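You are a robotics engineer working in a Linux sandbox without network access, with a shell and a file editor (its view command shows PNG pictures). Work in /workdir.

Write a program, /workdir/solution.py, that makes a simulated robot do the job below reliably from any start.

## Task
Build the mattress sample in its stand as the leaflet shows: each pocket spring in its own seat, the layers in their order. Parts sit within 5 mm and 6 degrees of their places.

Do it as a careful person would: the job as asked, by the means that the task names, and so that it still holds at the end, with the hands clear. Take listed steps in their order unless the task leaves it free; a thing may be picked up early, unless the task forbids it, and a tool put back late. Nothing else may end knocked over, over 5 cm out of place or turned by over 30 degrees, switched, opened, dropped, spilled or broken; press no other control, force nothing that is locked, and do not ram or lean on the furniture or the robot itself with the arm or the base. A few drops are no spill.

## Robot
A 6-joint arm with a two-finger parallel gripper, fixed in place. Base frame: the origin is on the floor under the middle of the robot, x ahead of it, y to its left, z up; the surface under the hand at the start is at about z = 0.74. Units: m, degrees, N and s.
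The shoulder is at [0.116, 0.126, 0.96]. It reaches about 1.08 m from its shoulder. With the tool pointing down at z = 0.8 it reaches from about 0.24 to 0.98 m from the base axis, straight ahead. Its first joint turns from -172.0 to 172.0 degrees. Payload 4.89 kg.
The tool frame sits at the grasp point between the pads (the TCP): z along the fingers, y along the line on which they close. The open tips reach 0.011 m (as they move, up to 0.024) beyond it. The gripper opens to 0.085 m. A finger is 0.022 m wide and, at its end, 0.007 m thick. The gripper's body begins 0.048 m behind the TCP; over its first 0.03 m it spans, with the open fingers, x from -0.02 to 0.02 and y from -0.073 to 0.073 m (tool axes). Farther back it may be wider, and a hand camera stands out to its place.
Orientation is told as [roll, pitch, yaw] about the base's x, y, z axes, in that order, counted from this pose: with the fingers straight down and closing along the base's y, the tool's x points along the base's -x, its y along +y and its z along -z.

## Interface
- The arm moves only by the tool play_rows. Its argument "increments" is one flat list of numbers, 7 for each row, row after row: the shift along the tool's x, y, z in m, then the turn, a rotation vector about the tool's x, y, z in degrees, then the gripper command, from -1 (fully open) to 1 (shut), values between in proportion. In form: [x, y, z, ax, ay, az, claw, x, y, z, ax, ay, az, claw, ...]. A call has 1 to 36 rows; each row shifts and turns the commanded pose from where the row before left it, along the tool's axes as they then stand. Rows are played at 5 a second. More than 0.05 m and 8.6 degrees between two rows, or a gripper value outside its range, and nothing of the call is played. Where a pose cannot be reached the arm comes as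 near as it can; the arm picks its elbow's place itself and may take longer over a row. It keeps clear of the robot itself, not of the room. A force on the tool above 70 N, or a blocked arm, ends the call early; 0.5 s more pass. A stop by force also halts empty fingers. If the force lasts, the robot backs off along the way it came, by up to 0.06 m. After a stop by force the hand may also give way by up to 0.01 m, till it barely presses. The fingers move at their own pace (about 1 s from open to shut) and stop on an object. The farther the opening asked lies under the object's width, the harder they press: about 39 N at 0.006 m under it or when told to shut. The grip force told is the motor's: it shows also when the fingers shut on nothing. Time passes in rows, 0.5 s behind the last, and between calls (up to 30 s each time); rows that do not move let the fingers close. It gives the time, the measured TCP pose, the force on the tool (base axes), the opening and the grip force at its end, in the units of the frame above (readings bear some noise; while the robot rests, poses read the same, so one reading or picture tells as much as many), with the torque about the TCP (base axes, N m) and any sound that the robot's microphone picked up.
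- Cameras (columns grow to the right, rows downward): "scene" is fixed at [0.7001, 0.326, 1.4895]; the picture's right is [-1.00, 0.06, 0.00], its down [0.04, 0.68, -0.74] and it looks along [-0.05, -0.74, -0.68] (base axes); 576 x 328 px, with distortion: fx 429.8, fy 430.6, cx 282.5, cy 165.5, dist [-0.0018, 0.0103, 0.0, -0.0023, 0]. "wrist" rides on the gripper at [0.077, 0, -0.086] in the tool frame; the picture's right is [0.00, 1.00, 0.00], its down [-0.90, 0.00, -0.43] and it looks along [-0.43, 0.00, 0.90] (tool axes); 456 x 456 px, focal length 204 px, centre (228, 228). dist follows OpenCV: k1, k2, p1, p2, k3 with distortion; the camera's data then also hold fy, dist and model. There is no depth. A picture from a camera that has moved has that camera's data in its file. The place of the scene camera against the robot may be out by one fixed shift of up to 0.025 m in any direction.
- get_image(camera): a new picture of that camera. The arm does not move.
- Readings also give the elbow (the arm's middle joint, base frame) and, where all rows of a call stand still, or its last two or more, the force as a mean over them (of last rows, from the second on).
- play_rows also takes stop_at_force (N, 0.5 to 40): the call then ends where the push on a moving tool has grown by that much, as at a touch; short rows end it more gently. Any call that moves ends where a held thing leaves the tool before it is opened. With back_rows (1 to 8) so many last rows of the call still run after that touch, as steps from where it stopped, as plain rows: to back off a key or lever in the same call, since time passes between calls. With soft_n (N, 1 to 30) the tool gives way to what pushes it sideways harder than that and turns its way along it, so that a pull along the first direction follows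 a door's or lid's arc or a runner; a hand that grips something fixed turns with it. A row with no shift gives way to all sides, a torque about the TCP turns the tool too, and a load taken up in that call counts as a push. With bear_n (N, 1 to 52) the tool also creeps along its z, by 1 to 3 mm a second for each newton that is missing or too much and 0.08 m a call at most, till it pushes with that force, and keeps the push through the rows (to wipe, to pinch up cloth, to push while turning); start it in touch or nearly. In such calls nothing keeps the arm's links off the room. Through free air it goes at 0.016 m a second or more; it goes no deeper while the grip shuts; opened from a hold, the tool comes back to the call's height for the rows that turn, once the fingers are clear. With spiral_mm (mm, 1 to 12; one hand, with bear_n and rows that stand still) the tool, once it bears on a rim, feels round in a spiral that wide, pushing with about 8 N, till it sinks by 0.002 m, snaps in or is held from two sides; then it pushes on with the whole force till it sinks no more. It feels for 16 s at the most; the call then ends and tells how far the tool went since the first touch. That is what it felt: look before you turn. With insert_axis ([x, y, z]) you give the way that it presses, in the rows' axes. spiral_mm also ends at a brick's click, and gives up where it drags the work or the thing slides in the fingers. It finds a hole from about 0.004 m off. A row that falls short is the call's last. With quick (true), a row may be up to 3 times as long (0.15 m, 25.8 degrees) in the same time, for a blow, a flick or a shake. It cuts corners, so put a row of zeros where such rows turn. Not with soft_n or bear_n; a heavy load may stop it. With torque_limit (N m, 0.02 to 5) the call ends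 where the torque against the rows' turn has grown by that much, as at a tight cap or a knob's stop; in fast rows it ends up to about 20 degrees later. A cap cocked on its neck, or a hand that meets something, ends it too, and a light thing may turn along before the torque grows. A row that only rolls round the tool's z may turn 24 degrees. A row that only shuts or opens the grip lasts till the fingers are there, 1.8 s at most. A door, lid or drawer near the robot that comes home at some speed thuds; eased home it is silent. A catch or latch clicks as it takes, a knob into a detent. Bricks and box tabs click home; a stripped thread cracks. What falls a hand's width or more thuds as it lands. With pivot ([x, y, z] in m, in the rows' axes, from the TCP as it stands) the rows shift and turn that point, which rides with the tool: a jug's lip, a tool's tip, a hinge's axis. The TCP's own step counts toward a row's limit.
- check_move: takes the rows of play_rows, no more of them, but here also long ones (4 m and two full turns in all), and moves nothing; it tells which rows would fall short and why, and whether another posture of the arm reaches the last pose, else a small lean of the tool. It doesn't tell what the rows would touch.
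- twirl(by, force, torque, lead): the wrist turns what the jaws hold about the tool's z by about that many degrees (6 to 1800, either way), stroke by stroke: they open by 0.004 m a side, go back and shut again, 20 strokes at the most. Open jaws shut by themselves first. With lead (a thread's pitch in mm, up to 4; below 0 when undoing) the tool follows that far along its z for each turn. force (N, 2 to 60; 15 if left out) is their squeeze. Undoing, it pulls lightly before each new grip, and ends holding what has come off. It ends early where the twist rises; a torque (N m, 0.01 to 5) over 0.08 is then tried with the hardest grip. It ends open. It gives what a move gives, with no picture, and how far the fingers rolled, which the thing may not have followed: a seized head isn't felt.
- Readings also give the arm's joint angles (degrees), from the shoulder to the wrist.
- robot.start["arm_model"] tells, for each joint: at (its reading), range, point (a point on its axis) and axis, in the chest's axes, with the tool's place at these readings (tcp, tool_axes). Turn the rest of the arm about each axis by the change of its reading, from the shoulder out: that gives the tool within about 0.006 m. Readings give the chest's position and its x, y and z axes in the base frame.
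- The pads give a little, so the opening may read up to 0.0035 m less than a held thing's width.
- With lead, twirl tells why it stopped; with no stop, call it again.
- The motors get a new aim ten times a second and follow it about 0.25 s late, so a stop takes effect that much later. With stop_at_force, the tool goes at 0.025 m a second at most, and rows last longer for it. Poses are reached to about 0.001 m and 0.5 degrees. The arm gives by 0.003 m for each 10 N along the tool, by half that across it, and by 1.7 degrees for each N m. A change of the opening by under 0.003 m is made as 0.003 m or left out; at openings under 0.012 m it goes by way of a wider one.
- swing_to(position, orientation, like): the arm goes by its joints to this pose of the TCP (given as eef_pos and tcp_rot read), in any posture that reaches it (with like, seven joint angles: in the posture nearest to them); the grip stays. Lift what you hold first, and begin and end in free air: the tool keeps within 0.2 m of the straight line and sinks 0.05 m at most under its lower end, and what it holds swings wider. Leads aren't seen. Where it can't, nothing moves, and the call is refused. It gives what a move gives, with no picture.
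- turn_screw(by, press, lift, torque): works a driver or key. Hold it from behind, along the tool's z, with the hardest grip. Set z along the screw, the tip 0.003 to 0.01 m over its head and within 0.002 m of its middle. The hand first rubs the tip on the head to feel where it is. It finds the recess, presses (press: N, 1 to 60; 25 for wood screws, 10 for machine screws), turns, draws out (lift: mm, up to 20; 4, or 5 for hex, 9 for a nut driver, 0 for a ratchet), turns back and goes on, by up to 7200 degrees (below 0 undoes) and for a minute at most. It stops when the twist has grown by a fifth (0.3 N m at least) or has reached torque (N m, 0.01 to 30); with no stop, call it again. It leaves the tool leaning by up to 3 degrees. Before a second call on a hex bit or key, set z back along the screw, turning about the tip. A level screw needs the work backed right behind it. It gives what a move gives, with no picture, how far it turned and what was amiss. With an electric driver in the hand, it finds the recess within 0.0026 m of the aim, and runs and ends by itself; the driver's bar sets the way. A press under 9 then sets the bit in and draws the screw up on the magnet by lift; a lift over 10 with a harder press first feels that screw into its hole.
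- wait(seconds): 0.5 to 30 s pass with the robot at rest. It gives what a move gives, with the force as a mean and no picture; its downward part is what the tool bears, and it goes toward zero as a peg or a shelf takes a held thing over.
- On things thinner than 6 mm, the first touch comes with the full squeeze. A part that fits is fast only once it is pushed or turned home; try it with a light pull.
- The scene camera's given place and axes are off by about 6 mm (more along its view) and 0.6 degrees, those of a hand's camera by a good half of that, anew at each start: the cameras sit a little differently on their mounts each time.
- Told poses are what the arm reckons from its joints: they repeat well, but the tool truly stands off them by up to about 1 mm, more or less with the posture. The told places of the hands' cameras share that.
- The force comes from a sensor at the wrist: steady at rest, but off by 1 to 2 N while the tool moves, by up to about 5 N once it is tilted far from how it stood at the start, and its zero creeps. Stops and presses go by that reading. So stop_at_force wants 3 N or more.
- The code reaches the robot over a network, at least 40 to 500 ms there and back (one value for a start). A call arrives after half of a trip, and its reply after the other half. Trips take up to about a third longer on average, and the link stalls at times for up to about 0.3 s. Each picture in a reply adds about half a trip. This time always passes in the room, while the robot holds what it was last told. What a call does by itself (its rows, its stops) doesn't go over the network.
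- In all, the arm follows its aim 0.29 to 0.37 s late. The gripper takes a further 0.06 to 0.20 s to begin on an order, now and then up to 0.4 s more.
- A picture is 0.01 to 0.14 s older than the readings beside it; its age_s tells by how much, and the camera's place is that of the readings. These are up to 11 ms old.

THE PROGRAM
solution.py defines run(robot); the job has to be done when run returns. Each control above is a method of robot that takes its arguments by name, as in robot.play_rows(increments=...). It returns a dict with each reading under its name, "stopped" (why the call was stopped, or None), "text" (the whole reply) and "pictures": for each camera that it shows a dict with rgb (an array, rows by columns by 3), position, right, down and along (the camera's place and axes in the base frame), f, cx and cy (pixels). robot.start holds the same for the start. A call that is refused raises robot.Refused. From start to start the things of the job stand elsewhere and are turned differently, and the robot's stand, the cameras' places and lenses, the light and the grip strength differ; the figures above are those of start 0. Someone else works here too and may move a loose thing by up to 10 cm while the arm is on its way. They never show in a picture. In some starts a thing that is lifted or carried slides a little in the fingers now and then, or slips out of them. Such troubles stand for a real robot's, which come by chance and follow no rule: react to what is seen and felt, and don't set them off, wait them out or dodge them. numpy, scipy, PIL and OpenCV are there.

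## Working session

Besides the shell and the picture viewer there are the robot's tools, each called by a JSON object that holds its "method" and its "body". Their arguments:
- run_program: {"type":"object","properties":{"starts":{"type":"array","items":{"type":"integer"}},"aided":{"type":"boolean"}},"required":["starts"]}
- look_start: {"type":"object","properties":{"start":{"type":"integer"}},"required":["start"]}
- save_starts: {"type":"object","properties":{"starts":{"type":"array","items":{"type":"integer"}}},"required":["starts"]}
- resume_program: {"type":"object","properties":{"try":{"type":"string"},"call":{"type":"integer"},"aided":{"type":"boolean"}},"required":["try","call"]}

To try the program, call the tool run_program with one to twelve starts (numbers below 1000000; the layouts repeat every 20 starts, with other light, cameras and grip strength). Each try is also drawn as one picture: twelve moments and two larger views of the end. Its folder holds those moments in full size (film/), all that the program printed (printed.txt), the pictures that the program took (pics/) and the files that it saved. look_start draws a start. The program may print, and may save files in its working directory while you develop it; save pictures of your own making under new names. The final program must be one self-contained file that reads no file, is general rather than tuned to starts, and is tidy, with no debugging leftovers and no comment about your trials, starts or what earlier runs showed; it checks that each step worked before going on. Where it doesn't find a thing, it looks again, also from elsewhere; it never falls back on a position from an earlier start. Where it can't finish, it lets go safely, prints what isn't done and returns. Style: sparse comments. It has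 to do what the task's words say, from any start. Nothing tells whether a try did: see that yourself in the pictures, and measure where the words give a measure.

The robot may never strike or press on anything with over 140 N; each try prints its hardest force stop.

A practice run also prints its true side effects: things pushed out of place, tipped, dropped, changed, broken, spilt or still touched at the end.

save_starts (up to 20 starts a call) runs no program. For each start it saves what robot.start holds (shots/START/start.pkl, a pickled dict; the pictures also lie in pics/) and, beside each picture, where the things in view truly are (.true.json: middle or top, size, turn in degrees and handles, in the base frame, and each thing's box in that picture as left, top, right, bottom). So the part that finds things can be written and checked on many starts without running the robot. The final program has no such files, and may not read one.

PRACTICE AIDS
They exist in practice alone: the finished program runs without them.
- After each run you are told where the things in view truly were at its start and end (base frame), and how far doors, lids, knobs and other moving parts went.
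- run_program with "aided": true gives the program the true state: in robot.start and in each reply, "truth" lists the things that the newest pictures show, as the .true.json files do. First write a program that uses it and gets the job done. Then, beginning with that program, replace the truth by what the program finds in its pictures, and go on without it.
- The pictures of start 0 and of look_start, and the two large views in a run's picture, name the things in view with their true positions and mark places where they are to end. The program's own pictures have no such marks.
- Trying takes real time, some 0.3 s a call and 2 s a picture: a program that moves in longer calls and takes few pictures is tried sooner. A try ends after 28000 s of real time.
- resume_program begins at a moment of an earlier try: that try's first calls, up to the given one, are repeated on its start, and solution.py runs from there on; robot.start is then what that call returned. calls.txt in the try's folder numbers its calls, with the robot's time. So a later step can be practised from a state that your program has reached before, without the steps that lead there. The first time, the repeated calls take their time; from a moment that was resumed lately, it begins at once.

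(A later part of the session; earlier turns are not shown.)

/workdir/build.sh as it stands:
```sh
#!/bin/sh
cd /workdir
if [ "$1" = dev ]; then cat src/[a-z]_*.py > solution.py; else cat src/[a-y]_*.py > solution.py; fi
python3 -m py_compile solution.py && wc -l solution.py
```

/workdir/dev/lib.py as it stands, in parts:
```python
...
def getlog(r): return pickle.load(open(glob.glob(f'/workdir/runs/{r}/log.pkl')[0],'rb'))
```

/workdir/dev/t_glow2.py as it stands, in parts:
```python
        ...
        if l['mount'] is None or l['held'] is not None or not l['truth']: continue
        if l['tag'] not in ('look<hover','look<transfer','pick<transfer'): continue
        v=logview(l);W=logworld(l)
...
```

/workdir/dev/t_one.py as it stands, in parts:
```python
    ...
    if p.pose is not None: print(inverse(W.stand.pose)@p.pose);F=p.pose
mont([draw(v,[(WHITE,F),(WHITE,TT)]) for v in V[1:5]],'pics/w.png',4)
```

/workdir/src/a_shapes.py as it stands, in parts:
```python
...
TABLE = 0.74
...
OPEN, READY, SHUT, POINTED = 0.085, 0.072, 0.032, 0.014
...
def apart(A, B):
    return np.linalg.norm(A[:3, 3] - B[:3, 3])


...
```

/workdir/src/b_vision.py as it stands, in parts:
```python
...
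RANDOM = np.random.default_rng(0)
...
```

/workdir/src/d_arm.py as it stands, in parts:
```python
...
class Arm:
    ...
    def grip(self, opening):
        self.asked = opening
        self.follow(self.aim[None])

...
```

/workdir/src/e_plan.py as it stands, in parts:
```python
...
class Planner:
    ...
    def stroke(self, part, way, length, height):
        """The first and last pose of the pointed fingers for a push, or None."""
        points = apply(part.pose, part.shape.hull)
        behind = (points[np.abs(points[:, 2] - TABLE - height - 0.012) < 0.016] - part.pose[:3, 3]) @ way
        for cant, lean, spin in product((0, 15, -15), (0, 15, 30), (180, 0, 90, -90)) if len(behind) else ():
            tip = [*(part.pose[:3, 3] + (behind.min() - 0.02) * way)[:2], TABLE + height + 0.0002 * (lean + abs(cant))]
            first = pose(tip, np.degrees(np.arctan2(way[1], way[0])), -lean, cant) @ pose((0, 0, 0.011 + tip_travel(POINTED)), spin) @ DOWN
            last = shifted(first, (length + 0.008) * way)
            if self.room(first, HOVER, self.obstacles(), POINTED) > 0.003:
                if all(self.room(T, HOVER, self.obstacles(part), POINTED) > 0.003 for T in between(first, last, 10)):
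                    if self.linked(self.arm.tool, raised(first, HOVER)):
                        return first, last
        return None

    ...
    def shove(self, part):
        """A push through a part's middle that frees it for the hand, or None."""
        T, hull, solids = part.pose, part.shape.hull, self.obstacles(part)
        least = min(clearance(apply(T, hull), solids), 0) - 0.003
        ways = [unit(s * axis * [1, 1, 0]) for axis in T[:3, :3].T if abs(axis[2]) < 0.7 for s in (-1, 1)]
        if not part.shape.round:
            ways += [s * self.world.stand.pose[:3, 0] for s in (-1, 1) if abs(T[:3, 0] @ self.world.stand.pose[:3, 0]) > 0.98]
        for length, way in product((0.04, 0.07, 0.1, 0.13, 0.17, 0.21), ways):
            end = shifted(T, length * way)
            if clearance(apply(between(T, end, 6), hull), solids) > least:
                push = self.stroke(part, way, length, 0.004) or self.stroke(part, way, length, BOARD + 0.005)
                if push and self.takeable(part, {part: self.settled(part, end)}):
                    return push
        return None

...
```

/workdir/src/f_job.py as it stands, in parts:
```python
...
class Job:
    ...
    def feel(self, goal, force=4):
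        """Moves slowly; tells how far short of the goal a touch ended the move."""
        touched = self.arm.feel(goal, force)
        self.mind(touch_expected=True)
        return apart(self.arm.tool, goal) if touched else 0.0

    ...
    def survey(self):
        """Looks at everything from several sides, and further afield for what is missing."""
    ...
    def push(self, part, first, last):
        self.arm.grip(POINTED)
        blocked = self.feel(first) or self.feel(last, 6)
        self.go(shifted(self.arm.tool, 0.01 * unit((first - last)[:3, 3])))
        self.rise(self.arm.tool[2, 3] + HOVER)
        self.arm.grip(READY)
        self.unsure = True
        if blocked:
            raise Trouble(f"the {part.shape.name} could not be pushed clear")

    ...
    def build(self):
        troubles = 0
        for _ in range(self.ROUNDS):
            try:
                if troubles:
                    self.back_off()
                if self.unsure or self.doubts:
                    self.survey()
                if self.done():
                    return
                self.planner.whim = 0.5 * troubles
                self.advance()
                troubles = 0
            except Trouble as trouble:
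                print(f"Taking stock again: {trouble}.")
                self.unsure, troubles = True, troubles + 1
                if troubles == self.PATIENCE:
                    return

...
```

{"method": "run_program", "body": {"starts": [50,51,52,53,56,57,58,59], "aided": true}}

```text
start 50: the program ran to its end; ended at 1070 s after 462 calls; force stops 0; side effects: none; picture: runs/042_start50/film.png
truly, at the start (base frame, m): base foam middle [0.833, -0.05, 0.752], turned 124.0 degrees; pocket spring middle [0.578, -0.556, 0.79], turned -162.0 degrees; pocket spring middle [0.716, -0.334, 0.79], turned 82.0 degrees; pocket spring middle [0.614, -0.441, 0.79], turned -53.0 degrees; pocket spring middle [0.306, -0.689, 0.79], turned -171.0 degrees; felt pad middle [0.381, -0.588, 0.748], turned -41.0 degrees; latex layer middle [0.678, -0.183, 0.752], turned -45.0 degrees; quilted top middle [0.457, -0.545, 0.753], turned -45.0 degrees; sample stand middle [0.545, -0.332, 0.831], turned -135.0 degrees
truly, at the end (base frame, m): base foam middle [0.545, -0.333, 0.774], turned 45.0 degrees; pocket spring middle [0.602, -0.276, 0.83], turned -131.0 degrees; pocket spring middle [0.525, -0.352, 0.83], turned 82.0 degrees; pocket spring middle [0.563, -0.314, 0.83], turned -54.0 degrees; pocket spring middle [0.486, -0.391, 0.83], turned -141.0 degrees; felt pad middle [0.544, -0.333, 0.888], turned 45.0 degrees; latex layer middle [0.545, -0.332, 0.908], turned 45.0 degrees; quilted top middle [0.544, -0.333, 0.933], turned 45.0 degrees; sample stand middle [0.545, -0.332, 0.831], turned -135.0 degrees; leaflet middle [0.803, -0.606, 0.873], turned -138.0 degrees
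Taking stock again: the hand met something on its way down to the base foam.
Taking stock again: the base foam slipped out of the fingers.
Taking stock again: the felt pad slipped out of the fingers.
Taking stock again: the latex layer slipped out of the fingers.
Taking stock again: the quilted top slipped out of the fingers.
The sample is built.

start 51: the program ran to its end; ended at 2181 s after 974 calls; force stops 0; side effects: none; picture: runs/042_start51/film.png
truly, at the start (base frame, m): base foam middle [0.525, 0.39, 0.752], turned -1.0 degrees; pocket spring middle [0.793, -0.069, 0.79], turned -166.0 degrees; pocket spring middle [0.74, 0.176, 0.79], turned -52.0 degrees; pocket spring middle [0.789, 0.054, 0.79], turned -4.0 degrees; pocket spring middle [0.704, -0.086, 0.79], turned -130.0 degrees; felt pad middle [0.578, -0.346, 0.748], turned 151.0 degrees; latex layer middle [0.65, 0.274, 0.752], turned 5.0 degrees; quilted top middle [0.665, -0.192, 0.753], turned -11.0 degrees; sample stand middle [0.57, 0.05, 0.831], turned -90.0 degrees
truly, at the end (base frame, m): base foam middle [0.48, 0.047, 0.752], turned -90.0 degrees; pocket spring middle [0.793, -0.069, 0.79], turned -166.0 degrees; pocket spring middle [0.74, 0.176, 0.79], turned -52.0 degrees; pocket spring middle [0.789, 0.054, 0.79], turned -4.0 degrees; pocket spring middle [0.704, -0.086, 0.79], turned -130.0 degrees; felt pad middle [0.578, -0.346, 0.748], turned 151.0 degrees; latex layer middle [0.65, 0.274, 0.752], turned 5.0 degrees; quilted top middle [0.665, -0.192, 0.753], turned -11.0 degrees; sample stand middle [0.57, 0.05, 0.831], turned -90.0 degrees
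Taking stock again: the base foam slipped out of the fingers.
Not in place: base foam, white spring, blue spring, blue spring, white spring, felt pad, latex layer, quilted top.

start 52: the program ran to its end; ended at 2283 s after 974 calls; force stops 0; side effects: none; picture: runs/042_start52/film.png
truly, at the start (base frame, m): base foam middle [0.857, -0.225, 0.752], turned 178.0 degrees; pocket spring middle [0.561, -0.634, 0.79], turned -168.0 degrees; pocket spring middle [0.629, -0.46, 0.79], turned -146.0 degrees; pocket spring middle [0.493, -0.704, 0.79], turned -32.0 degrees; pocket spring middle [0.54, -0.5, 0.79], turned 169.0 degrees; felt pad middle [0.317, -0.724, 0.748], turned -27.0 degrees; latex layer middle [0.72, -0.345, 0.752], turned -48.0 degrees; quilted top middle [0.337, -0.578, 0.753], turned 137.0 degrees; sample stand middle [0.474, -0.403, 0.831], turned -135.0 degrees
truly, at the end (base frame, m): base foam middle [0.411, -0.34, 0.752], turned -134.0 degrees; pocket spring middle [0.561, -0.634, 0.79], turned -168.0 degrees; pocket spring middle [0.629, -0.46, 0.79], turned -146.0 degrees; pocket spring middle [0.493, -0.704, 0.79], turned -32.0 degrees; pocket spring middle [0.54, -0.5, 0.79], turned 169.0 degrees; felt pad middle [0.317, -0.724, 0.748], turned -27.0 degrees; latex layer middle [0.72, -0.345, 0.752], turned -48.0 degrees; quilted top middle [0.337, -0.578, 0.753], turned 137.0 degrees; sample stand middle [0.474, -0.403, 0.831], turned -135.0 degrees
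Taking stock again: the base foam slipped out of the fingers.
Not in place: base foam, white spring, blue spring, blue spring, white spring, felt pad, latex layer, quilted top.

start 53: the program ran to its end; ended at 2268 s after 976 calls; force stops 0; side effects: none; picture: runs/042_start53/film.png
truly, at the start (base frame, m): base foam middle [0.667, 0.431, 0.752], turned -162.0 degrees; pocket spring middle [0.806, 0.14, 0.79], turned -68.0 degrees; pocket spring middle [0.721, 0.12, 0.79], turned -31.0 degrees; pocket spring middle [0.694, -0.013, 0.79], turned 168.0 degrees; pocket spring middle [0.78, -0.077, 0.79], turned -26.0 degrees; felt pad middle [0.628, -0.386, 0.748], turned 138.0 degrees; latex layer middle [0.636, 0.257, 0.752], turned 4.0 degrees; quilted top middle [0.561, -0.18, 0.753], turned 7.0 degrees; sample stand middle [0.57, 0.05, 0.831], turned -90.0 degrees
truly, at the end (base frame, m): base foam middle [0.485, 0.049, 0.752], turned 90.0 degrees; pocket spring middle [0.806, 0.14, 0.79], turned -68.0 degrees; pocket spring middle [0.721, 0.12, 0.79], turned -31.0 degrees; pocket spring middle [0.694, -0.013, 0.79], turned 168.0 degrees; pocket spring middle [0.78, -0.077, 0.79], turned -26.0 degrees; felt pad middle [0.628, -0.386, 0.748], turned 138.0 degrees; latex layer middle [0.636, 0.257, 0.752], turned 4.0 degrees; quilted top middle [0.561, -0.18, 0.753], turned 7.0 degrees; sample stand middle [0.57, 0.05, 0.831], turned -90.0 degrees
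Taking stock again: the base foam slipped out of the fingers.
Taking stock again: the base foam slipped out of the fingers.
Not in place: base foam, white spring, blue spring, blue spring, white spring, felt pad, latex layer, quilted top.

start 56: the program ran to its end; ended at 1162 s after 544 calls; force stops 0; side effects: none; picture: runs/042_start56/film.png
truly, at the start (base frame, m): base foam middle [0.635, 0.545, 0.752], turned -154.0 degrees; pocket spring middle [0.759, 0.251, 0.79], turned -161.0 degrees; pocket spring middle [0.679, 0.271, 0.79], turned 70.0 degrees; pocket spring middle [0.765, 0.141, 0.79], turned 20.0 degrees; pocket spring middle [0.736, 0.022, 0.79], turned 86.0 degrees; felt pad middle [0.623, -0.218, 0.748], turned 163.0 degrees; latex layer middle [0.593, 0.381, 0.752], turned 171.0 degrees; quilted top middle [0.544, -0.055, 0.753], turned 1.0 degrees
truly, at the end (base frame, m): base foam middle [0.571, 0.15, 0.774], turned 90.0 degrees; pocket spring middle [0.57, 0.232, 0.83], turned 169.0 degrees; pocket spring middle [0.571, 0.178, 0.83], turned 71.0 degrees; pocket spring middle [0.572, 0.124, 0.83], turned 20.0 degrees; pocket spring middle [0.571, 0.069, 0.83], turned 102.0 degrees; felt pad middle [0.571, 0.151, 0.888], turned -90.0 degrees; latex layer middle [0.57, 0.15, 0.908], turned 90.0 degrees; quilted top middle [0.571, 0.15, 0.933], turned -90.0 degrees; sample stand middle [0.57, 0.15, 0.831], turned -90.0 degrees; leaflet middle [0.955, 0.162, 0.873], turned -87.0 degrees
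Taking stock again: the base foam slipped out of the fingers.
Taking stock again: the felt pad slipped out of the fingers.
Taking stock again: the latex layer slipped out of the fingers.
Taking stock again: the hand met something on its way down to the quilted top.
Taking stock again: the quilted top slipped out of the fingers.
The sample is built.

start 57: the program ran to its end; ended at 2205 s after 974 calls; force stops 0; side effects: none; picture: runs/042_start57/film.png
truly, at the start (base frame, m): base foam middle [0.63, 0.409, 0.752], turned 157.0 degrees; pocket spring middle [0.693, -0.03, 0.79], turned -109.0 degrees; pocket spring middle [0.753, 0.129, 0.79], turned 66.0 degrees; pocket spring middle [0.739, -0.111, 0.79], turned -168.0 degrees; pocket spring middle [0.803, 0.013, 0.79], turned 150.0 degrees; felt pad middle [0.593, -0.358, 0.748], turned 27.0 degrees; latex layer middle [0.64, 0.217, 0.752], turned 0.0 degrees; quilted top middle [0.613, -0.225, 0.753], turned -2.0 degrees; sample stand middle [0.57, 0.0, 0.831], turned -90.0 degrees
truly, at the end (base frame, m): base foam middle [0.479, -0.002, 0.752], turned 90.0 degrees; pocket spring middle [0.693, -0.03, 0.79], turned -109.0 degrees; pocket spring middle [0.753, 0.129, 0.79], turned 66.0 degrees; pocket spring middle [0.739, -0.111, 0.79], turned -168.0 degrees; pocket spring middle [0.803, 0.013, 0.79], turned 150.0 degrees; felt pad middle [0.593, -0.358, 0.748], turned 27.0 degrees; latex layer middle [0.64, 0.217, 0.752], turned 0.0 degrees; quilted top middle [0.613, -0.225, 0.753], turned -2.0 degrees; sample stand middle [0.57, 0.0, 0.831], turned -90.0 degrees
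Taking stock again: the base foam slipped out of the fingers.
Not in place: base foam, white spring, blue spring, blue spring, white spring, felt pad, latex layer, quilted top.

start 58: the program ran to its end; ended at 791 s after 392 calls; force stops 0; side effects: none; picture: runs/042_start58/film.png
truly, at the start (base frame, m): base foam middle [0.765, -0.2, 0.752], turned 133.0 degrees; pocket spring middle [0.616, -0.426, 0.79], turned -44.0 degrees; pocket spring middle [0.721, -0.44, 0.79], turned 59.0 degrees; pocket spring middle [0.514, -0.526, 0.79], turned -49.0 degrees; pocket spring middle [0.566, -0.594, 0.79], turned 84.0 degrees; felt pad middle [0.495, -0.669, 0.748], turned 134.0 degrees; latex layer middle [0.715, -0.271, 0.752], turned -43.0 degrees; quilted top middle [0.251, -0.641, 0.753], turned -35.0 degrees; sample stand middle [0.509, -0.367, 0.831], turned -135.0 degrees
truly, at the end (base frame, m): base foam middle [0.51, -0.367, 0.774], turned -135.0 degrees; pocket spring middle [0.491, -0.387, 0.83], turned 60.0 degrees; pocket spring middle [0.53, -0.348, 0.83], turned -84.0 degrees; pocket spring middle [0.452, -0.424, 0.83], turned 84.0 degrees; felt pad middle [0.509, -0.367, 0.888], turned -135.0 degrees; latex layer middle [0.509, -0.367, 0.908], turned -135.0 degrees; quilted top middle [0.509, -0.367, 0.933], turned -135.0 degrees; sample stand middle [0.509, -0.367, 0.831], turned -135.0 degrees; leaflet middle [0.817, -0.604, 0.873], turned -131.0 degrees
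Taking stock again: the base foam slipped out of the fingers.
Taking stock again: the base foam slipped out of the fingers.
Taking stock again: the felt pad slipped out of the fingers.
Taking stock again: the latex layer slipped out of the fingers.
Taking stock again: the quilted top slipped out of the fingers.
The sample is built.

start 59: the program ran to its end; ended at 992 s after 475 calls; force stops 0; side effects: none; picture: runs/042_start59/film.png
truly, at the start (base frame, m): base foam middle [0.818, -0.233, 0.752], turned -52.0 degrees; pocket spring middle [0.571, -0.564, 0.79], turned -38.0 degrees; pocket spring middle [0.713, -0.502, 0.79], turned 33.0 degrees; pocket spring middle [0.691, -0.585, 0.79], turned -132.0 degrees; pocket spring middle [0.623, -0.633, 0.79], turned 166.0 degrees; felt pad middle [0.344, -0.728, 0.748], turned -52.0 degrees; latex layer middle [0.701, -0.304, 0.752], turned -55.0 degrees; quilted top middle [0.373, -0.61, 0.753], turned -39.0 degrees; sample stand middle [0.509, -0.438, 0.831], turned -135.0 degrees
truly, at the end (base frame, m): base foam middle [0.509, -0.439, 0.774], turned 45.0 degrees; pocket spring middle [0.567, -0.38, 0.83], turned -22.0 degrees; pocket spring middle [0.53, -0.419, 0.83], turned 34.0 degrees; pocket spring middle [0.491, -0.458, 0.83], turned -131.0 degrees; pocket spring middle [0.452, -0.496, 0.83], turned 151.0 degrees; felt pad middle [0.51, -0.438, 0.888], turned 45.0 degrees; latex layer middle [0.51, -0.438, 0.908], turned -135.0 degrees; quilted top middle [0.509, -0.439, 0.933], turned 45.0 degrees; sample stand middle [0.509, -0.438, 0.831], turned -135.0 degrees
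Taking stock again: the base foam is not where it was seen.
Taking stock again: the base foam slipped out of the fingers.
Taking stock again: the felt pad slipped out of the fingers.
Taking stock again: the latex layer slipped out of the fingers.
Taking stock again: the quilted top slipped out of the fingers.
The sample is built.
```

```bash
cd /workdir && grep -h -e "^PUSH" runs/042_start5[1237]/debug.txt | cut -c1-90 | sort | uniq -c | sort -rn | head -5; for s in 50 56 58 59; do echo == $s; grep -e "^PUSH" -e "^MOVE" -e INJECT -e PRINT -e "   find" runs/042_start$s/debug.txt | grep -v spring | cut -c1-125; done; python3 -m dev.score '042*'
```

```text
     24 PUSH base foam None tool in part [-0.0, -48.0, 40.2] lean 0 [1.1, -48.0, 0.0]
     15 PUSH base foam None tool in part [0.0, -48.0, 40.2] lean 0 [0.3, -48.0, -0.1]
     15 PUSH base foam None tool in part [0.0, -48.0, 40.2] lean 0 [0.0, -48.0, 0.1]
     11 PUSH base foam None tool in part [0.0, -48.0, 40.2] lean 0 [0.3, -48.0, -0.0]
     11 PUSH base foam None tool in part [0.0, -48.0, 40.2] lean 0 [0.2, -48.0, 0.0]
== 50
   find base foam 5 [-403.5, 4.9, 11.6] yaw -100.6 tilt 0.0 0.89 err [1.1, -0.1, -1.2] tilt 0
   find felt pad 5 [297.2, 65.2, 7.8] yaw -86.4 tilt 0.1 0.96 err [1.8, -0.1, -0.9] tilt 0
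   find latex layer 5 [-199.6, -11.6, 12.1] yaw -89.9 tilt 0.1 0.89 err [1.3, -0.9, -0.7] tilt 0
   find quilted top 5 [212.9, 88.2, 12.5] yaw -89.9 tilt 0.0 0.91 err [1.6, -0.5, -1.2] tilt 0
MOVE base foam (0, 0) tool in part [0.0, 0.0, 12.9] lean 0 
PRINT Taking stock again: the hand met something on its way down to the base foam.
   find base foam 5 [-383.6, 60.6, 11.7] yaw -101.2 tilt 0.0 0.91 err [1.5, -1.1, -1.1] tilt 0
MOVE base foam (0, 0) tool in part [0.0, 0.0, 12.9] lean 0 
INJECT drop base foam [0.5, -65.3, 217.1] yaw 0.2 tilt 0.3
PRINT Taking stock again: the base foam slipped out of the fingers.
   find base foam 5 [3.2, -137.1, 12.2] yaw -179.1 tilt 179.9 0.93 
MOVE base foam None tool in part [-110.0, -0.0, -10.5] lean 60 
   find base foam 5 [84.1, -140.5, 12.1] yaw -177.1 tilt 0.1 0.92 err [1.8, -0.5, -0.6] tilt 0
MOVE base foam (0, 0) tool in part [0.0, 0.0, 15.0] lean 15 
MOVE felt pad (2, 0) tool in part [-25.0, -0.0, 16.9] lean 0 
INJECT drop felt pad [0.3, 64.9, 212.1] yaw -0.1 tilt 0.3
PRINT Taking stock again: the felt pad slipped out of the fingers.
   find felt pad 5 [-44.0, 121.9, 8.6] yaw 179.8 tilt 0.0 0.88 err [1.1, -1.1, -0.3] tilt 180
MOVE felt pad (2, 0) tool in part [25.0, 0.0, 16.9] lean 0 
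MOVE latex layer None tool in part [60.0, 0.0, 12.9] lean 0 
   find latex layer 5 [-199.7, -150.9, 9.8] yaw 134.5 tilt 0.8 0.95 err [1.3, -1.9, -2.8] tilt 0
MOVE latex layer (3, 0) tool in part [25.0, -0.0, 12.9] lean 1 
INJECT drop latex layer [0.2, -58.1, 216.6] yaw -0.3 tilt 0.4
PRINT Taking stock again: the latex layer slipped out of the fingers.
   find latex layer 5 [-32.8, -112.3, 12.3] yaw 174.3 tilt 0.1 0.87 err [1.7, -0.8, -0.3] tilt 180
MOVE latex layer (3, 0) tool in part [-25.0, 0.0, 12.9] lean 0 
MOVE quilted top (4, 0) tool in part [-25.0, 0.0, 11.9] lean 0 
INJECT drop quilted top [-0.0, 90.9, 217.2] yaw -0.1 tilt 0.2
PRINT Taking stock again: the quilted top slipped out of the fingers.
   find quilted top 5 [-0.1, 90.3, 12.7] yaw 179.3 tilt 0.1 0.94 err [1.5, -1.1, -1.1] tilt 0
PUSH quilted top None tool in part [148.0, -6.5, 19.4] lean 15 [108.0, -1.4, 0.0]
   find quilted top 5 [100.5, 89.7, 13.0] yaw 179.6 tilt 0.2 0.92 err [1.1, -1.1, -1.0] tilt 0
MOVE quilted top None tool in part [-80.0, 0.0, 11.9] lean 0 
   find quilted top 5 [101.2, 149.5, 12.3] yaw -0.1 tilt 1.7 0.91 err [0.8, -1.1, -1.7] tilt 0
MOVE quilted top (4, 0) tool in part [-25.0, -0.0, 11.9] lean 2 
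PRINT The sample is built.
== 56
   find base foam 5 [-394.5, 64.0, 11.7] yaw 115.7 tilt 0.1 0.92 err [-0.4, 0.3, -0.7] tilt 0
   find felt pad 5 [367.6, 52.6, 8.6] yaw -107.0 tilt 0.0 0.88 err [-1.2, 0.2, -0.4] tilt 0
   find latex layer 5 [-230.7, 22.4, 11.7] yaw -99.4 tilt 0.1 0.89 err [-0.6, 0.5, -0.9] tilt 0
   find quilted top 5 [204.6, -26.2, 12.9] yaw -88.9 tilt 0.1 0.80 err [-1.3, 0.5, -1.1] tilt 0
MOVE base foam (0, 0) tool in part [0.0, 0.0, 12.9] lean 0 
INJECT drop base foam [0.3, -70.9, 216.8] yaw 0.3 tilt 0.1
PRINT Taking stock again: the base foam slipped out of the fingers.
   find base foam 5 [-0.4, -102.3, 28.3] yaw 1.1 tilt 90.9 0.71 err [-0.4, 0.6, -0.8] tilt 90
MOVE base foam None tool in part [0.0, -25.0, 0.0] lean 1 
   find base foam 5 [0.3, -153.3, 13.1] yaw -179.8 tilt 179.9 0.88 
MOVE base foam None tool in part [110.0, 0.0, -10.5] lean 60 
   find base foam 5 [10.3, -148.2, 12.2] yaw -179.5 tilt 0.1 0.89 err [-0.7, 0.5, -0.8] tilt 0
MOVE base foam (0, 0) tool in part [0.0, -0.0, 12.9] lean 0 
MOVE felt pad (2, 0) tool in part [25.0, -0.0, 16.9] lean 0 
INJECT drop felt pad [0.7, 78.6, 213.0] yaw 179.8 tilt 0.3
PRINT Taking stock again: the felt pad slipped out of the fingers.
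   find felt pad 5 [132.5, 136.1, 8.1] yaw -161.1 tilt 0.0 0.88 err [-0.5, -0.1, -0.7] tilt 0
MOVE felt pad (2, 0) tool in part [-0.0, -0.0, 19.0] lean 15 
MOVE latex layer (3, 0) tool in part [-25.0, 0.0, 12.9] lean 0 
INJECT drop latex layer [-0.2, 59.1, 216.5] yaw -179.7 tilt 0.3
PRINT Taking stock again: the latex layer slipped out of the fingers.
   find latex layer 5 [105.4, 71.0, 36.3] yaw -177.2 tilt 1.1 0.92 err [-0.5, -0.4, -1.5] tilt 1
   find quilted top 5 [206.7, -26.7, 12.7] yaw -89.3 tilt 0.7 0.80 err [-0.3, -0.2, -1.2] tilt 0
MOVE latex layer None tool in part [-60.0, -0.0, 12.9] lean 1 
   find latex layer 5 [-1.0, 151.1, 11.2] yaw -180.0 tilt 2.2 0.89 err [-1.0, 0.7, -1.6] tilt 0
MOVE latex layer (3, 0) tool in part [25.0, 0.0, 12.9] lean 2 
MOVE quilted top (4, 0) tool in part [25.0, -0.0, 11.9] lean 0 
PRINT Taking stock again: the hand met something on its way down to the quilted top.
   find quilted top 5 [237.5, -80.9, 12.9] yaw 90.4 tilt 0.1 0.89 err [-1.3, 0.8, -1.0] tilt 0
MOVE quilted top (4, 0) tool in part [25.0, 0.0, 11.9] lean 0 
INJECT drop quilted top [0.1, -84.4, 217.1] yaw -0.0 tilt 0.1
PRINT Taking stock again: the quilted top slipped out of the fingers.
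   find quilted top 5 [-1.6, -84.7, 12.8] yaw -179.5 tilt 0.0 0.85 err [-0.4, 0.0, -1.1] tilt 0
PUSH quilted top None tool in part [148.0, 6.5, 19.1] lean 15 [108.0, 0.9, 0.0]
   find quilted top 5 [96.7, -82.9, 13.3] yaw -179.8 tilt 0.1 0.81 err [-1.2, 0.5, -0.5] tilt 0
MOVE quilted top None tool in part [-80.0, -0.0, 11.9] lean 0 
   find quilted top 5 [200.0, -151.4, 11.1] yaw 44.5 tilt 2.1 0.85 err [-0.5, -0.0, -2.6] tilt 0
MOVE quilted top None tool in part [0.0, 0.0, 23.0] lean 15 
   find quilted top 5 [-1.2, -145.3, 32.4] yaw -180.0 tilt 153.9 0.83 err [-0.8, 4.5, 18.6] tilt 0
PUSH quilted top None tool in part [154.6, -0.6, 1.1] lean 15 [48.0, 0.0, -0.0]
   find quilted top 5 [37.3, -149.8, 13.5] yaw 179.8 tilt 0.1 0.73 err [-0.1, 1.2, -0.3] tilt 0
MOVE quilted top (4, 0) tool in part [25.0, 0.0, 11.9] lean 0 
PRINT The sample is built.
== 58
   find base foam 5 [-298.6, 62.4, 12.4] yaw -91.9 tilt 0.1 0.92 err [0.4, 1.3, -0.5] tilt 0
   find felt pad 5 [223.4, 202.2, 7.8] yaw -90.7 tilt 0.1 0.90 err [-0.3, 0.5, -0.8] tilt 0
   find latex layer 5 [-213.0, 76.7, 12.1] yaw -88.0 tilt 0.1 0.93 err [0.4, 0.8, -0.8] tilt 0
   find quilted top 5 [375.4, 10.0, 12.8] yaw -80.3 tilt 0.1 0.89 err [-0.9, 0.7, -1.0] tilt 0
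MOVE base foam (0, 0) tool in part [-0.0, 0.0, 12.9] lean 0 
INJECT drop base foam [0.3, -65.0, 217.4] yaw 0.0 tilt 0.4
PRINT Taking stock again: the base foam slipped out of the fingers.
   find base foam 5 [-0.4, -132.9, 12.6] yaw -179.8 tilt 179.9 0.92 err [-0.5, 1.6, -0.5] tilt 180
MOVE base foam None tool in part [-110.0, 0.0, -10.5] lean 60 
   find base foam 5 [-5.0, -150.2, 12.4] yaw 179.8 tilt 0.1 0.93 err [-0.3, 0.4, -0.7] tilt 0
MOVE base foam (0, 0) tool in part [12.0, 0.0, 15.2] lean 30 
PRINT Taking stock again: the base foam slipped out of the fingers.
   find base foam 5 [-1.2, -0.4, 33.3] yaw -0.0 tilt 0.6 0.94 err [-0.8, 0.4, -1.6] tilt 0
MOVE felt pad (2, 0) tool in part [-25.0, 0.0, 16.9] lean 0 
INJECT drop felt pad [0.2, 65.5, 212.4] yaw -0.1 tilt 0.2
PRINT Taking stock again: the felt pad slipped out of the fingers.
   find felt pad 5 [-81.0, 131.4, 21.3] yaw 0.3 tilt 8.9 0.88 err [0.1, 0.5, -0.6] tilt 174
MOVE felt pad (2, 0) tool in part [-25.0, 0.0, 16.9] lean 9 
MOVE latex layer (3, 0) tool in part [-25.0, 0.0, 12.9] lean 0 
INJECT drop latex layer [0.4, 58.4, 217.3] yaw -179.8 tilt 0.1
PRINT Taking stock again: the latex layer slipped out of the fingers.
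   find latex layer 5 [46.4, 124.9, 12.0] yaw -179.4 tilt 0.1 0.90 err [-0.6, 0.7, -0.7] tilt 180
MOVE latex layer (3, 0) tool in part [25.0, -0.0, 12.9] lean 0 
MOVE quilted top (4, 0) tool in part [-25.0, -0.0, 11.9] lean 0 
INJECT drop quilted top [0.1, 65.6, 218.3] yaw 0.1 tilt 0.1
PRINT Taking stock again: the quilted top slipped out of the fingers.
   find quilted top 5 [-2.6, 143.3, 14.0] yaw -178.9 tilt 179.9 0.00 err [-0.1, 0.4, 0.2] tilt 180
MOVE quilted top None tool in part [-110.0, 0.0, -9.5] lean 60 
   find quilted top 5 [-106.4, 148.0, 12.7] yaw -179.4 tilt 0.1 0.89 err [0.3, 0.4, -1.2] tilt 0
MOVE quilted top (4, 0) tool in part [25.0, 0.0, 11.9] lean 0 
PRINT The sample is built.
== 59
   find base foam 5 [-363.0, 73.0, 12.3] yaw -96.7 tilt 0.1 0.93 err [1.2, 0.4, -1.0] tilt 0
   find felt pad 5 [320.8, 88.6, 9.3] yaw -97.1 tilt 0.1 0.95 err [-0.2, 0.8, -0.8] tilt 0
   find latex layer 5 [-230.2, 39.7, 12.4] yaw -100.2 tilt 0.1 0.89 err [1.0, -0.3, -1.1] tilt 0
   find quilted top 5 [217.3, 24.8, 13.5] yaw -83.7 tilt 0.2 0.91 err [0.1, -0.0, -1.7] tilt 0
MOVE base foam (0, 0) tool in part [0.0, -0.0, 12.9] lean 0 
PRINT Taking stock again: the base foam is not where it was seen.
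   find base foam 5 [-323.4, 151.8, 12.1] yaw -98.1 tilt 0.1 0.93 err [1.2, -0.4, -1.2] tilt 0
MOVE base foam (0, 0) tool in part [0.0, 0.0, 12.9] lean 0 
INJECT drop base foam [-0.4, -64.7, 217.8] yaw -179.9 tilt 0.1
PRINT Taking stock again: the base foam slipped out of the fingers.
   find base foam 5 [-0.7, -134.2, 13.6] yaw 179.6 tilt 179.8 0.79 err [0.2, -0.1, -0.5] tilt 180
MOVE base foam None tool in part [-110.0, 0.0, -10.5] lean 60 
   find base foam 5 [-115.8, -176.0, 13.5] yaw -178.7 tilt 0.1 0.94 err [-0.1, 0.5, -0.5] tilt 0
MOVE base foam (0, 0) tool in part [0.0, 0.0, 12.9] lean 0 
MOVE felt pad (2, 0) tool in part [25.0, 0.0, 16.9] lean 0 
INJECT drop felt pad [0.2, 58.4, 214.4] yaw -179.9 tilt 0.1
PRINT Taking stock again: the felt pad slipped out of the fingers.
   find felt pad 5 [73.8, 100.0, 21.8] yaw 175.5 tilt 6.1 0.93 err [0.2, -0.7, -2.1] tilt 174
MOVE felt pad (2, 0) tool in part [40.0, 0.0, 16.9] lean 6 
MOVE latex layer (3, 0) tool in part [25.0, 0.0, 12.9] lean 0 
INJECT drop latex layer [0.4, 90.9, 217.0] yaw 0.1 tilt 0.1
PRINT Taking stock again: the latex layer slipped out of the fingers.
   find latex layer 5 [-76.5, 96.7, 12.6] yaw 178.7 tilt 0.0 0.90 err [0.3, -0.3, -1.2] tilt 0
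PUSH latex layer None tool in part [-148.0, -0.0, 18.3] lean 0 [-48.0, 1.1, -0.0]
   find latex layer 5 [-125.1, 98.1, 12.7] yaw 178.4 tilt 0.1 0.89 err [1.2, -0.4, -1.0] tilt 0
MOVE latex layer None tool in part [60.0, -0.0, 12.9] lean 0 
   find latex layer 5 [-100.7, 149.4, 11.5] yaw -0.2 tilt 0.6 0.88 err [0.0, -0.2, -2.2] tilt 0
MOVE latex layer (3, 0) tool in part [-25.0, 0.0, 12.9] lean 1 
MOVE quilted top (4, 0) tool in part [-25.0, -0.0, 11.9] lean 0 
INJECT drop quilted top [-0.1, 91.0, 219.2] yaw 0.1 tilt 0.3
PRINT Taking stock again: the quilted top slipped out of the fingers.
   find quilted top 5 [-0.2, 89.2, 13.1] yaw 178.6 tilt 0.1 0.95 err [0.3, -1.0, -1.6] tilt 0
PUSH quilted top None tool in part [148.0, -6.5, 19.8] lean 15 [108.0, -2.6, 0.1]
   find quilted top 5 [98.0, 85.8, 13.3] yaw 178.5 tilt 0.1 0.94 err [0.2, -0.7, -1.5] tilt 0
MOVE quilted top None tool in part [-80.0, 0.0, 11.9] lean 0 
   find quilted top 5 [99.3, 149.7, 12.0] yaw 0.1 tilt 1.2 0.89 err [0.2, -0.5, -2.6] tilt 0
MOVE quilted top (4, 0) tool in part [-25.0, 0.0, 11.9] lean 1 
PRINT The sample is built.
042_start50 1.0 1.3 1.5 1.3 2.4 1.4/t180 0.0/t180 1.4 stand moved 0.0
042_start51 92.7 MISSING MISSING MISSING MISSING 420.1 284.5 316.2 stand moved 0.0
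042_start52 91.8 MISSING MISSING MISSING MISSING 383.8 297.0 286.0 stand moved 0.0
042_start53 87.8 MISSING MISSING MISSING MISSING 461.6 267.5 292.2 stand moved 0.0
042_start56 1.0 1.0 1.4 2.2 1.0 1.4 0.0 1.0 stand moved 0.0
042_start57 93.6 MISSING MISSING MISSING MISSING 385.1 276.3 291.3 stand moved 0.0
042_start58 1.0 1.7 1.9 1.4 0.4 0.0/t180 0.0/t180 0.0 stand moved 0.0
042_start59 1.0 1.0 1.9 1.4 0.8 1.0/t180 1.0 1.0 stand moved 0.0
```

```bash
cd /workdir && cat > dev/tmp.py <<'E'
from dev.lib import *
ims=[]
for run in ('042_start50','042_start58'):
  L=getlog(run)
  for name,k in (('latex',8),('felt',7)):
    for want in (0,180):
        for l in L:
            t=[t for t in l['truth'] or [] if name in t['name']]
            if t and abs(t[0]['tilt']-want)<8 and l['tag']=='look<hover' and np.linalg.norm(np.array(t[0]['centre'][:2])-l['tool'][:2,3])<.05:
                ims.append(np.asarray(l['pic']['rgb'])[:,100:356,::-1].copy()); cv2.putText(ims[-1],f'{name} {want}',(5,20),0,.6,(0,0,255),2); break
cv2.imwrite('pics/w.png',np.vstack([np.hstack(ims[:4]),np.hstack((ims[4:]+ims)[:4])]))
E
python3 -m dev.tmp
```

```text
(no output)
```

View /workdir/pics/w.png

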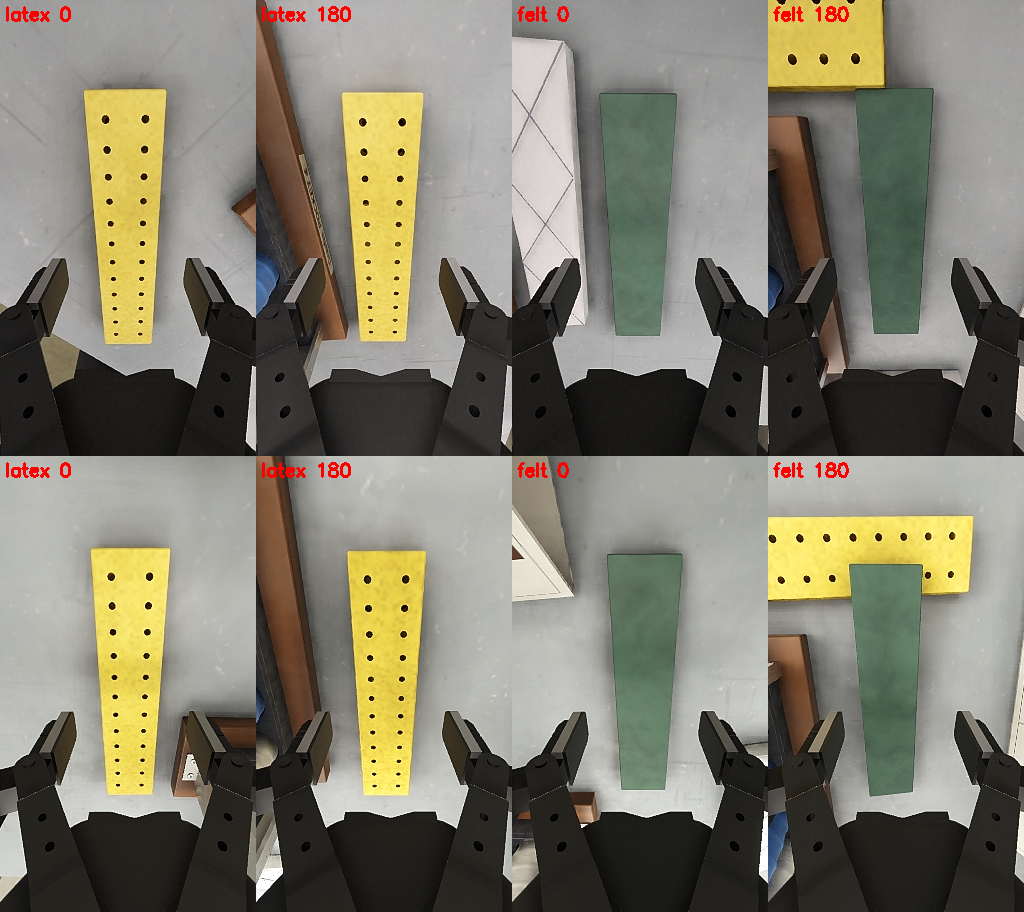

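```bash
cd /workdir && cat > dev/e1.py <<'E'
from dev.ed import *
sub(E,"points[np.abs(points[:, 2] - TABLE - height - 0.012) < 0.016]","points[np.abs(points[:, 2] - TABLE - height - 0.018) < 0.014]")
sub(E,"        for length, way in product((0.04, 0.07, 0.1, 0.13, 0.17, 0.21), ways):\n","""        pushes = product((0.04, 0.07, 0.1, 0.13, 0.17, 0.21), ways)
        for length, way in sorted(pushes, key=lambda push: push[0] + 0.2 * self.whim * RANDOM.random()):
""")
sub(F,"""        self.arm.grip(POINTED)
        blocked = self.feel(first) or self.feel(last, 6)
""","""        before = part.pose
        self.arm.grip(POINTED)
        if not self.feel(first):
            self.feel(last, 6)
""")
sub(F,"""        self.unsure = True
        if blocked:
""","""        self.survey()
        if part.pose is not None and apart(part.pose, before) < 0.015:
""")
E
python3 -m dev.e1 && ./build.sh dev && grep -n "def push" -A14 src/f_job.py
```

```text
1744 solution.py
178:    def push(self, part, first, last):
179-        before = part.pose
180-        self.arm.grip(POINTED)
181-        if not self.feel(first):
182-            self.feel(last, 6)
183-        self.go(shifted(self.arm.tool, 0.01 * unit((first - last)[:3, 3])))
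184-        self.rise(self.arm.tool[2, 3] + HOVER)
185-        self.arm.grip(READY)
186-        self.survey()
187-        if part.pose is not None and apart(part.pose, before) < 0.015:
188-            raise Trouble(f"the {part.shape.name} could not be pushed clear")
189-
190-    def pick(self, part, tool, grip):
191-        arm, shape = self.arm, part.shape
192-        self.go(raised(tool, HOVER))
```

{"method": "run_program", "body": {"starts": [51,52,53,57,54,55], "aided": true}}

```text
start 51: the program ran to its end; ended at 1166 s after 544 calls; force stops 0; side effects: none; picture: runs/043_start51/film.png
truly, at the start (base frame, m): base foam middle [0.525, 0.39, 0.752], turned -1.0 degrees; pocket spring middle [0.793, -0.069, 0.79], turned -166.0 degrees; pocket spring middle [0.74, 0.176, 0.79], turned -52.0 degrees; pocket spring middle [0.789, 0.054, 0.79], turned -4.0 degrees; pocket spring middle [0.704, -0.086, 0.79], turned -130.0 degrees; felt pad middle [0.578, -0.346, 0.748], turned 151.0 degrees; latex layer middle [0.65, 0.274, 0.752], turned 5.0 degrees; quilted top middle [0.665, -0.192, 0.753], turned -11.0 degrees; sample stand middle [0.57, 0.05, 0.831], turned -90.0 degrees
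truly, at the end (base frame, m): base foam middle [0.57, 0.049, 0.774], turned 90.0 degrees; pocket spring middle [0.57, -0.032, 0.83], turned 179.0 degrees; pocket spring middle [0.568, 0.076, 0.83], turned -51.0 degrees; pocket spring middle [0.569, 0.023, 0.83], turned -5.0 degrees; pocket spring middle [0.568, 0.131, 0.83], turned -115.0 degrees; felt pad middle [0.57, 0.05, 0.888], turned -90.0 degrees; latex layer middle [0.569, 0.049, 0.908], turned -90.0 degrees; quilted top middle [0.57, 0.05, 0.933], turned 90.0 degrees; sample stand middle [0.57, 0.05, 0.831], turned -90.0 degrees
Taking stock again: the base foam slipped out of the fingers.
Taking stock again: no part of the next step can be taken.
Taking stock again: the felt pad slipped out of the fingers.
Taking stock again: the felt pad is not where it was seen.
Taking stock again: the felt pad is not where it was seen.
Taking stock again: the latex layer slipped out of the fingers.
Taking stock again: the quilted top slipped out of the fingers.
The sample is built.

start 52: the program ran to its end; ended at 1098 s after 540 calls; force stops 0; side effects: none; picture: runs/043_start52/film.png
truly, at the start (base frame, m): base foam middle [0.857, -0.225, 0.752], turned 178.0 degrees; pocket spring middle [0.561, -0.634, 0.79], turned -168.0 degrees; pocket spring middle [0.629, -0.46, 0.79], turned -146.0 degrees; pocket spring middle [0.493, -0.704, 0.79], turned -32.0 degrees; pocket spring middle [0.54, -0.5, 0.79], turned 169.0 degrees; felt pad middle [0.317, -0.724, 0.748], turned -27.0 degrees; latex layer middle [0.72, -0.345, 0.752], turned -48.0 degrees; quilted top middle [0.337, -0.578, 0.753], turned 137.0 degrees; sample stand middle [0.474, -0.403, 0.831], turned -135.0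 degrees
truly, at the end (base frame, m): base foam middle [0.474, -0.404, 0.774], turned -135.0 degrees; pocket spring middle [0.416, -0.461, 0.83], turned 177.0 degrees; pocket spring middle [0.493, -0.384, 0.83], turned -146.0 degrees; pocket spring middle [0.455, -0.423, 0.83], turned -32.0 degrees; pocket spring middle [0.531, -0.347, 0.83], turned 169.0 degrees; felt pad middle [0.473, -0.403, 0.888], turned 45.0 degrees; latex layer middle [0.475, -0.403, 0.908], turned -135.0 degrees; quilted top middle [0.474, -0.402, 0.933], turned -135.0 degrees; sample stand middle [0.474, -0.403, 0.831], turned -135.0 degrees; leaflet middle [0.769, -0.658, 0.873], turned -131.0 degrees
Taking stock again: the base foam slipped out of the fingers.
Taking stock again: the felt pad slipped out of the fingers.
Taking stock again: the latex layer slipped out of the fingers.
Taking stock again: the quilted top slipped out of the fingers.
The sample is built.

start 53: the program ran to its end; ended at 1204 s after 623 calls; force stops 0; side effects: none; picture: runs/043_start53/film.png
truly, at the start (base frame, m): base foam middle [0.667, 0.431, 0.752], turned -162.0 degrees; pocket spring middle [0.806, 0.14, 0.79], turned -68.0 degrees; pocket spring middle [0.721, 0.12, 0.79], turned -31.0 degrees; pocket spring middle [0.694, -0.013, 0.79], turned 168.0 degrees; pocket spring middle [0.78, -0.077, 0.79], turned -26.0 degrees; felt pad middle [0.628, -0.386, 0.748], turned 138.0 degrees; latex layer middle [0.636, 0.257, 0.752], turned 4.0 degrees; quilted top middle [0.561, -0.18, 0.753], turned 7.0 degrees; sample stand middle [0.57, 0.05, 0.831], turned -90.0 degrees
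truly, at the end (base frame, m): base foam middle [0.57, 0.049, 0.774], turned 90.0 degrees; pocket spring middle [0.57, 0.13, 0.83], turned -53.0 degrees; pocket spring middle [0.569, 0.022, 0.83], turned -31.0 degrees; pocket spring middle [0.57, 0.077, 0.83], turned -179.0 degrees; pocket spring middle [0.569, -0.032, 0.83], turned -45.0 degrees; felt pad middle [0.57, 0.049, 0.888], turned 90.0 degrees; latex layer middle [0.57, 0.05, 0.908], turned -90.0 degrees; quilted top middle [0.571, 0.05, 0.933], turned -90.0 degrees; sample stand middle [0.57, 0.05, 0.831], turned -90.0 degrees
Taking stock again: the base foam slipped out of the fingers.
Taking stock again: the blue spring slipped out of the fingers.
The white spring stopped off its place; lifting it again.
The white spring stopped off its place; lifting it again.
The white spring stopped off its place; lifting it again.
The white spring stopped off its place; lifting it again.
Taking stock again: the felt pad slipped out of the fingers.
Taking stock again: the latex layer slipped out of the fingers.
Taking stock again: the latex layer is not where it was seen.
Taking stock again: the latex layer is not where it was seen.
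Taking stock again: the quilted top slipped out of the fingers.
Taking stock again: the quilted top slipped out of the fingers.
The sample is built.

start 57: the program ran to its end; ended at 1087 s after 525 calls; force stops 0; side effects: none; picture: runs/043_start57/film.png
truly, at the start (base frame, m): base foam middle [0.63, 0.409, 0.752], turned 157.0 degrees; pocket spring middle [0.693, -0.03, 0.79], turned -109.0 degrees; pocket spring middle [0.753, 0.129, 0.79], turned 66.0 degrees; pocket spring middle [0.739, -0.111, 0.79], turned -168.0 degrees; pocket spring middle [0.803, 0.013, 0.79], turned 150.0 degrees; felt pad middle [0.593, -0.358, 0.748], turned 27.0 degrees; latex layer middle [0.64, 0.217, 0.752], turned 0.0 degrees; quilted top middle [0.613, -0.225, 0.753], turned -2.0 degrees; sample stand middle [0.57, 0.0, 0.831], turned -90.0 degrees
truly, at the end (base frame, m): base foam middle [0.571, -0.001, 0.774], turned 90.0 degrees; pocket spring middle [0.571, 0.08, 0.83], turned -94.0 degrees; pocket spring middle [0.57, 0.027, 0.83], turned 66.0 degrees; pocket spring middle [0.571, -0.026, 0.83], turned -167.0 degrees; pocket spring middle [0.571, -0.082, 0.83], turned 135.0 degrees; felt pad middle [0.571, -0.001, 0.888], turned 90.0 degrees; latex layer middle [0.57, 0.0, 0.908], turned -90.0 degrees; quilted top middle [0.569, -0.001, 0.933], turned -90.0 degrees; sample stand middle [0.57, 0.0, 0.831], turned -90.0 degrees
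Taking stock again: the base foam slipped out of the fingers.
Taking stock again: the felt pad slipped out of the fingers.
Taking stock again: the latex layer slipped out of the fingers.
Taking stock again: the quilted top slipped out of the fingers.
The sample is built.

start 54: the program ran to its end; ended at 371 s after 142 calls; force stops 0; side effects: none; picture: runs/043_start54/film.png
truly, at the start (base frame, m): base foam middle [0.439, -0.615, 0.752], turned -82.0 degrees; pocket spring middle [0.2, -0.712, 0.79], turned 165.0 degrees; pocket spring middle [0.099, -0.764, 0.79], turned 162.0 degrees; pocket spring middle [0.216, -0.796, 0.79], turned 16.0 degrees; pocket spring middle [0.013, -0.732, 0.79], turned 107.0 degrees; felt pad middle [-0.317, -0.692, 0.748], turned -175.0 degrees; latex layer middle [0.31, -0.631, 0.752], turned -91.0 degrees; quilted top middle [-0.118, -0.542, 0.753], turned -87.0 degrees; sample stand middle [0.1, -0.57, 0.831], turned 180.0 degrees; thread guide bar middle [0.66, -0.62, 0.748], turned -90.0 degrees
truly, at the end (base frame, m): base foam middle [0.101, -0.484, 0.752], turned -180.0 degrees; pocket spring middle [0.2, -0.712, 0.79], turned 165.0 degrees; pocket spring middle [0.099, -0.764, 0.79], turned 162.0 degrees; pocket spring middle [0.216, -0.796, 0.79], turned 16.0 degrees; pocket spring middle [0.013, -0.732, 0.79], turned 107.0 degrees; felt pad middle [-0.317, -0.692, 0.748], turned -175.0 degrees; latex layer middle [0.31, -0.631, 0.752], turned -91.0 degrees; quilted top middle [-0.118, -0.542, 0.753], turned -87.0 degrees; sample stand middle [0.1, -0.57, 0.831], turned 180.0 degrees
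Taking stock again: the base foam slipped out of the fingers.
Taking stock again: no part of the next step can be taken.
Taking stock again: no part of the next step can be taken.
Taking stock again: no part of the next step can be taken.
Taking stock again: no part of the next step can be taken.
Taking stock again: no part of the next step can be taken.
Taking stock again: no part of the next step can be taken.
Taking stock again: no part of the next step can be taken.
Not in place: base foam, white spring, blue spring, blue spring, white spring, felt pad, latex layer, quilted top.

start 55: the program ran to its end; ended at 1043 s after 491 calls; force stops 0; side effects: none; picture: runs/043_start55/film.png
truly, at the start (base frame, m): base foam middle [0.548, -0.737, 0.752], turned 99.0 degrees; pocket spring middle [0.174, -0.775, 0.79], turned 155.0 degrees; pocket spring middle [0.266, -0.705, 0.79], turned -136.0 degrees; pocket spring middle [0.019, -0.817, 0.79], turned 112.0 degrees; pocket spring middle [0.019, -0.699, 0.79], turned 100.0 degrees; felt pad middle [-0.273, -0.584, 0.748], turned -96.0 degrees; latex layer middle [0.373, -0.639, 0.752], turned -84.0 degrees; quilted top middle [-0.103, -0.6, 0.753], turned -76.0 degrees; thread guide bar middle [0.71, -0.62, 0.748], turned -90.0 degrees; cone spindle middle [0.795, -0.59, 0.787], turned -90.0 degrees
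truly, at the end (base frame, m): base foam middle [0.149, -0.57, 0.774], turned 0.0 degrees; pocket spring middle [0.231, -0.57, 0.83], turned 170.0 degrees; pocket spring middle [0.177, -0.57, 0.83], turned -135.0 degrees; pocket spring middle [0.123, -0.57, 0.83], turned 111.0 degrees; pocket spring middle [0.068, -0.568, 0.83], turned 102.0 degrees; felt pad middle [0.15, -0.569, 0.888], turned 0.0 degrees; latex layer middle [0.15, -0.57, 0.908], turned 180.0 degrees; quilted top middle [0.15, -0.569, 0.933], turned 0.0 degrees; sample stand middle [0.15, -0.57, 0.831], turned -180.0 degrees
Taking stock again: the base foam slipped out of the fingers.
Taking stock again: the felt pad slipped out of the fingers.
Taking stock again: the latex layer slipped out of the fingers.
Taking stock again: the quilted top slipped out of the fingers.
The sample is built.
```

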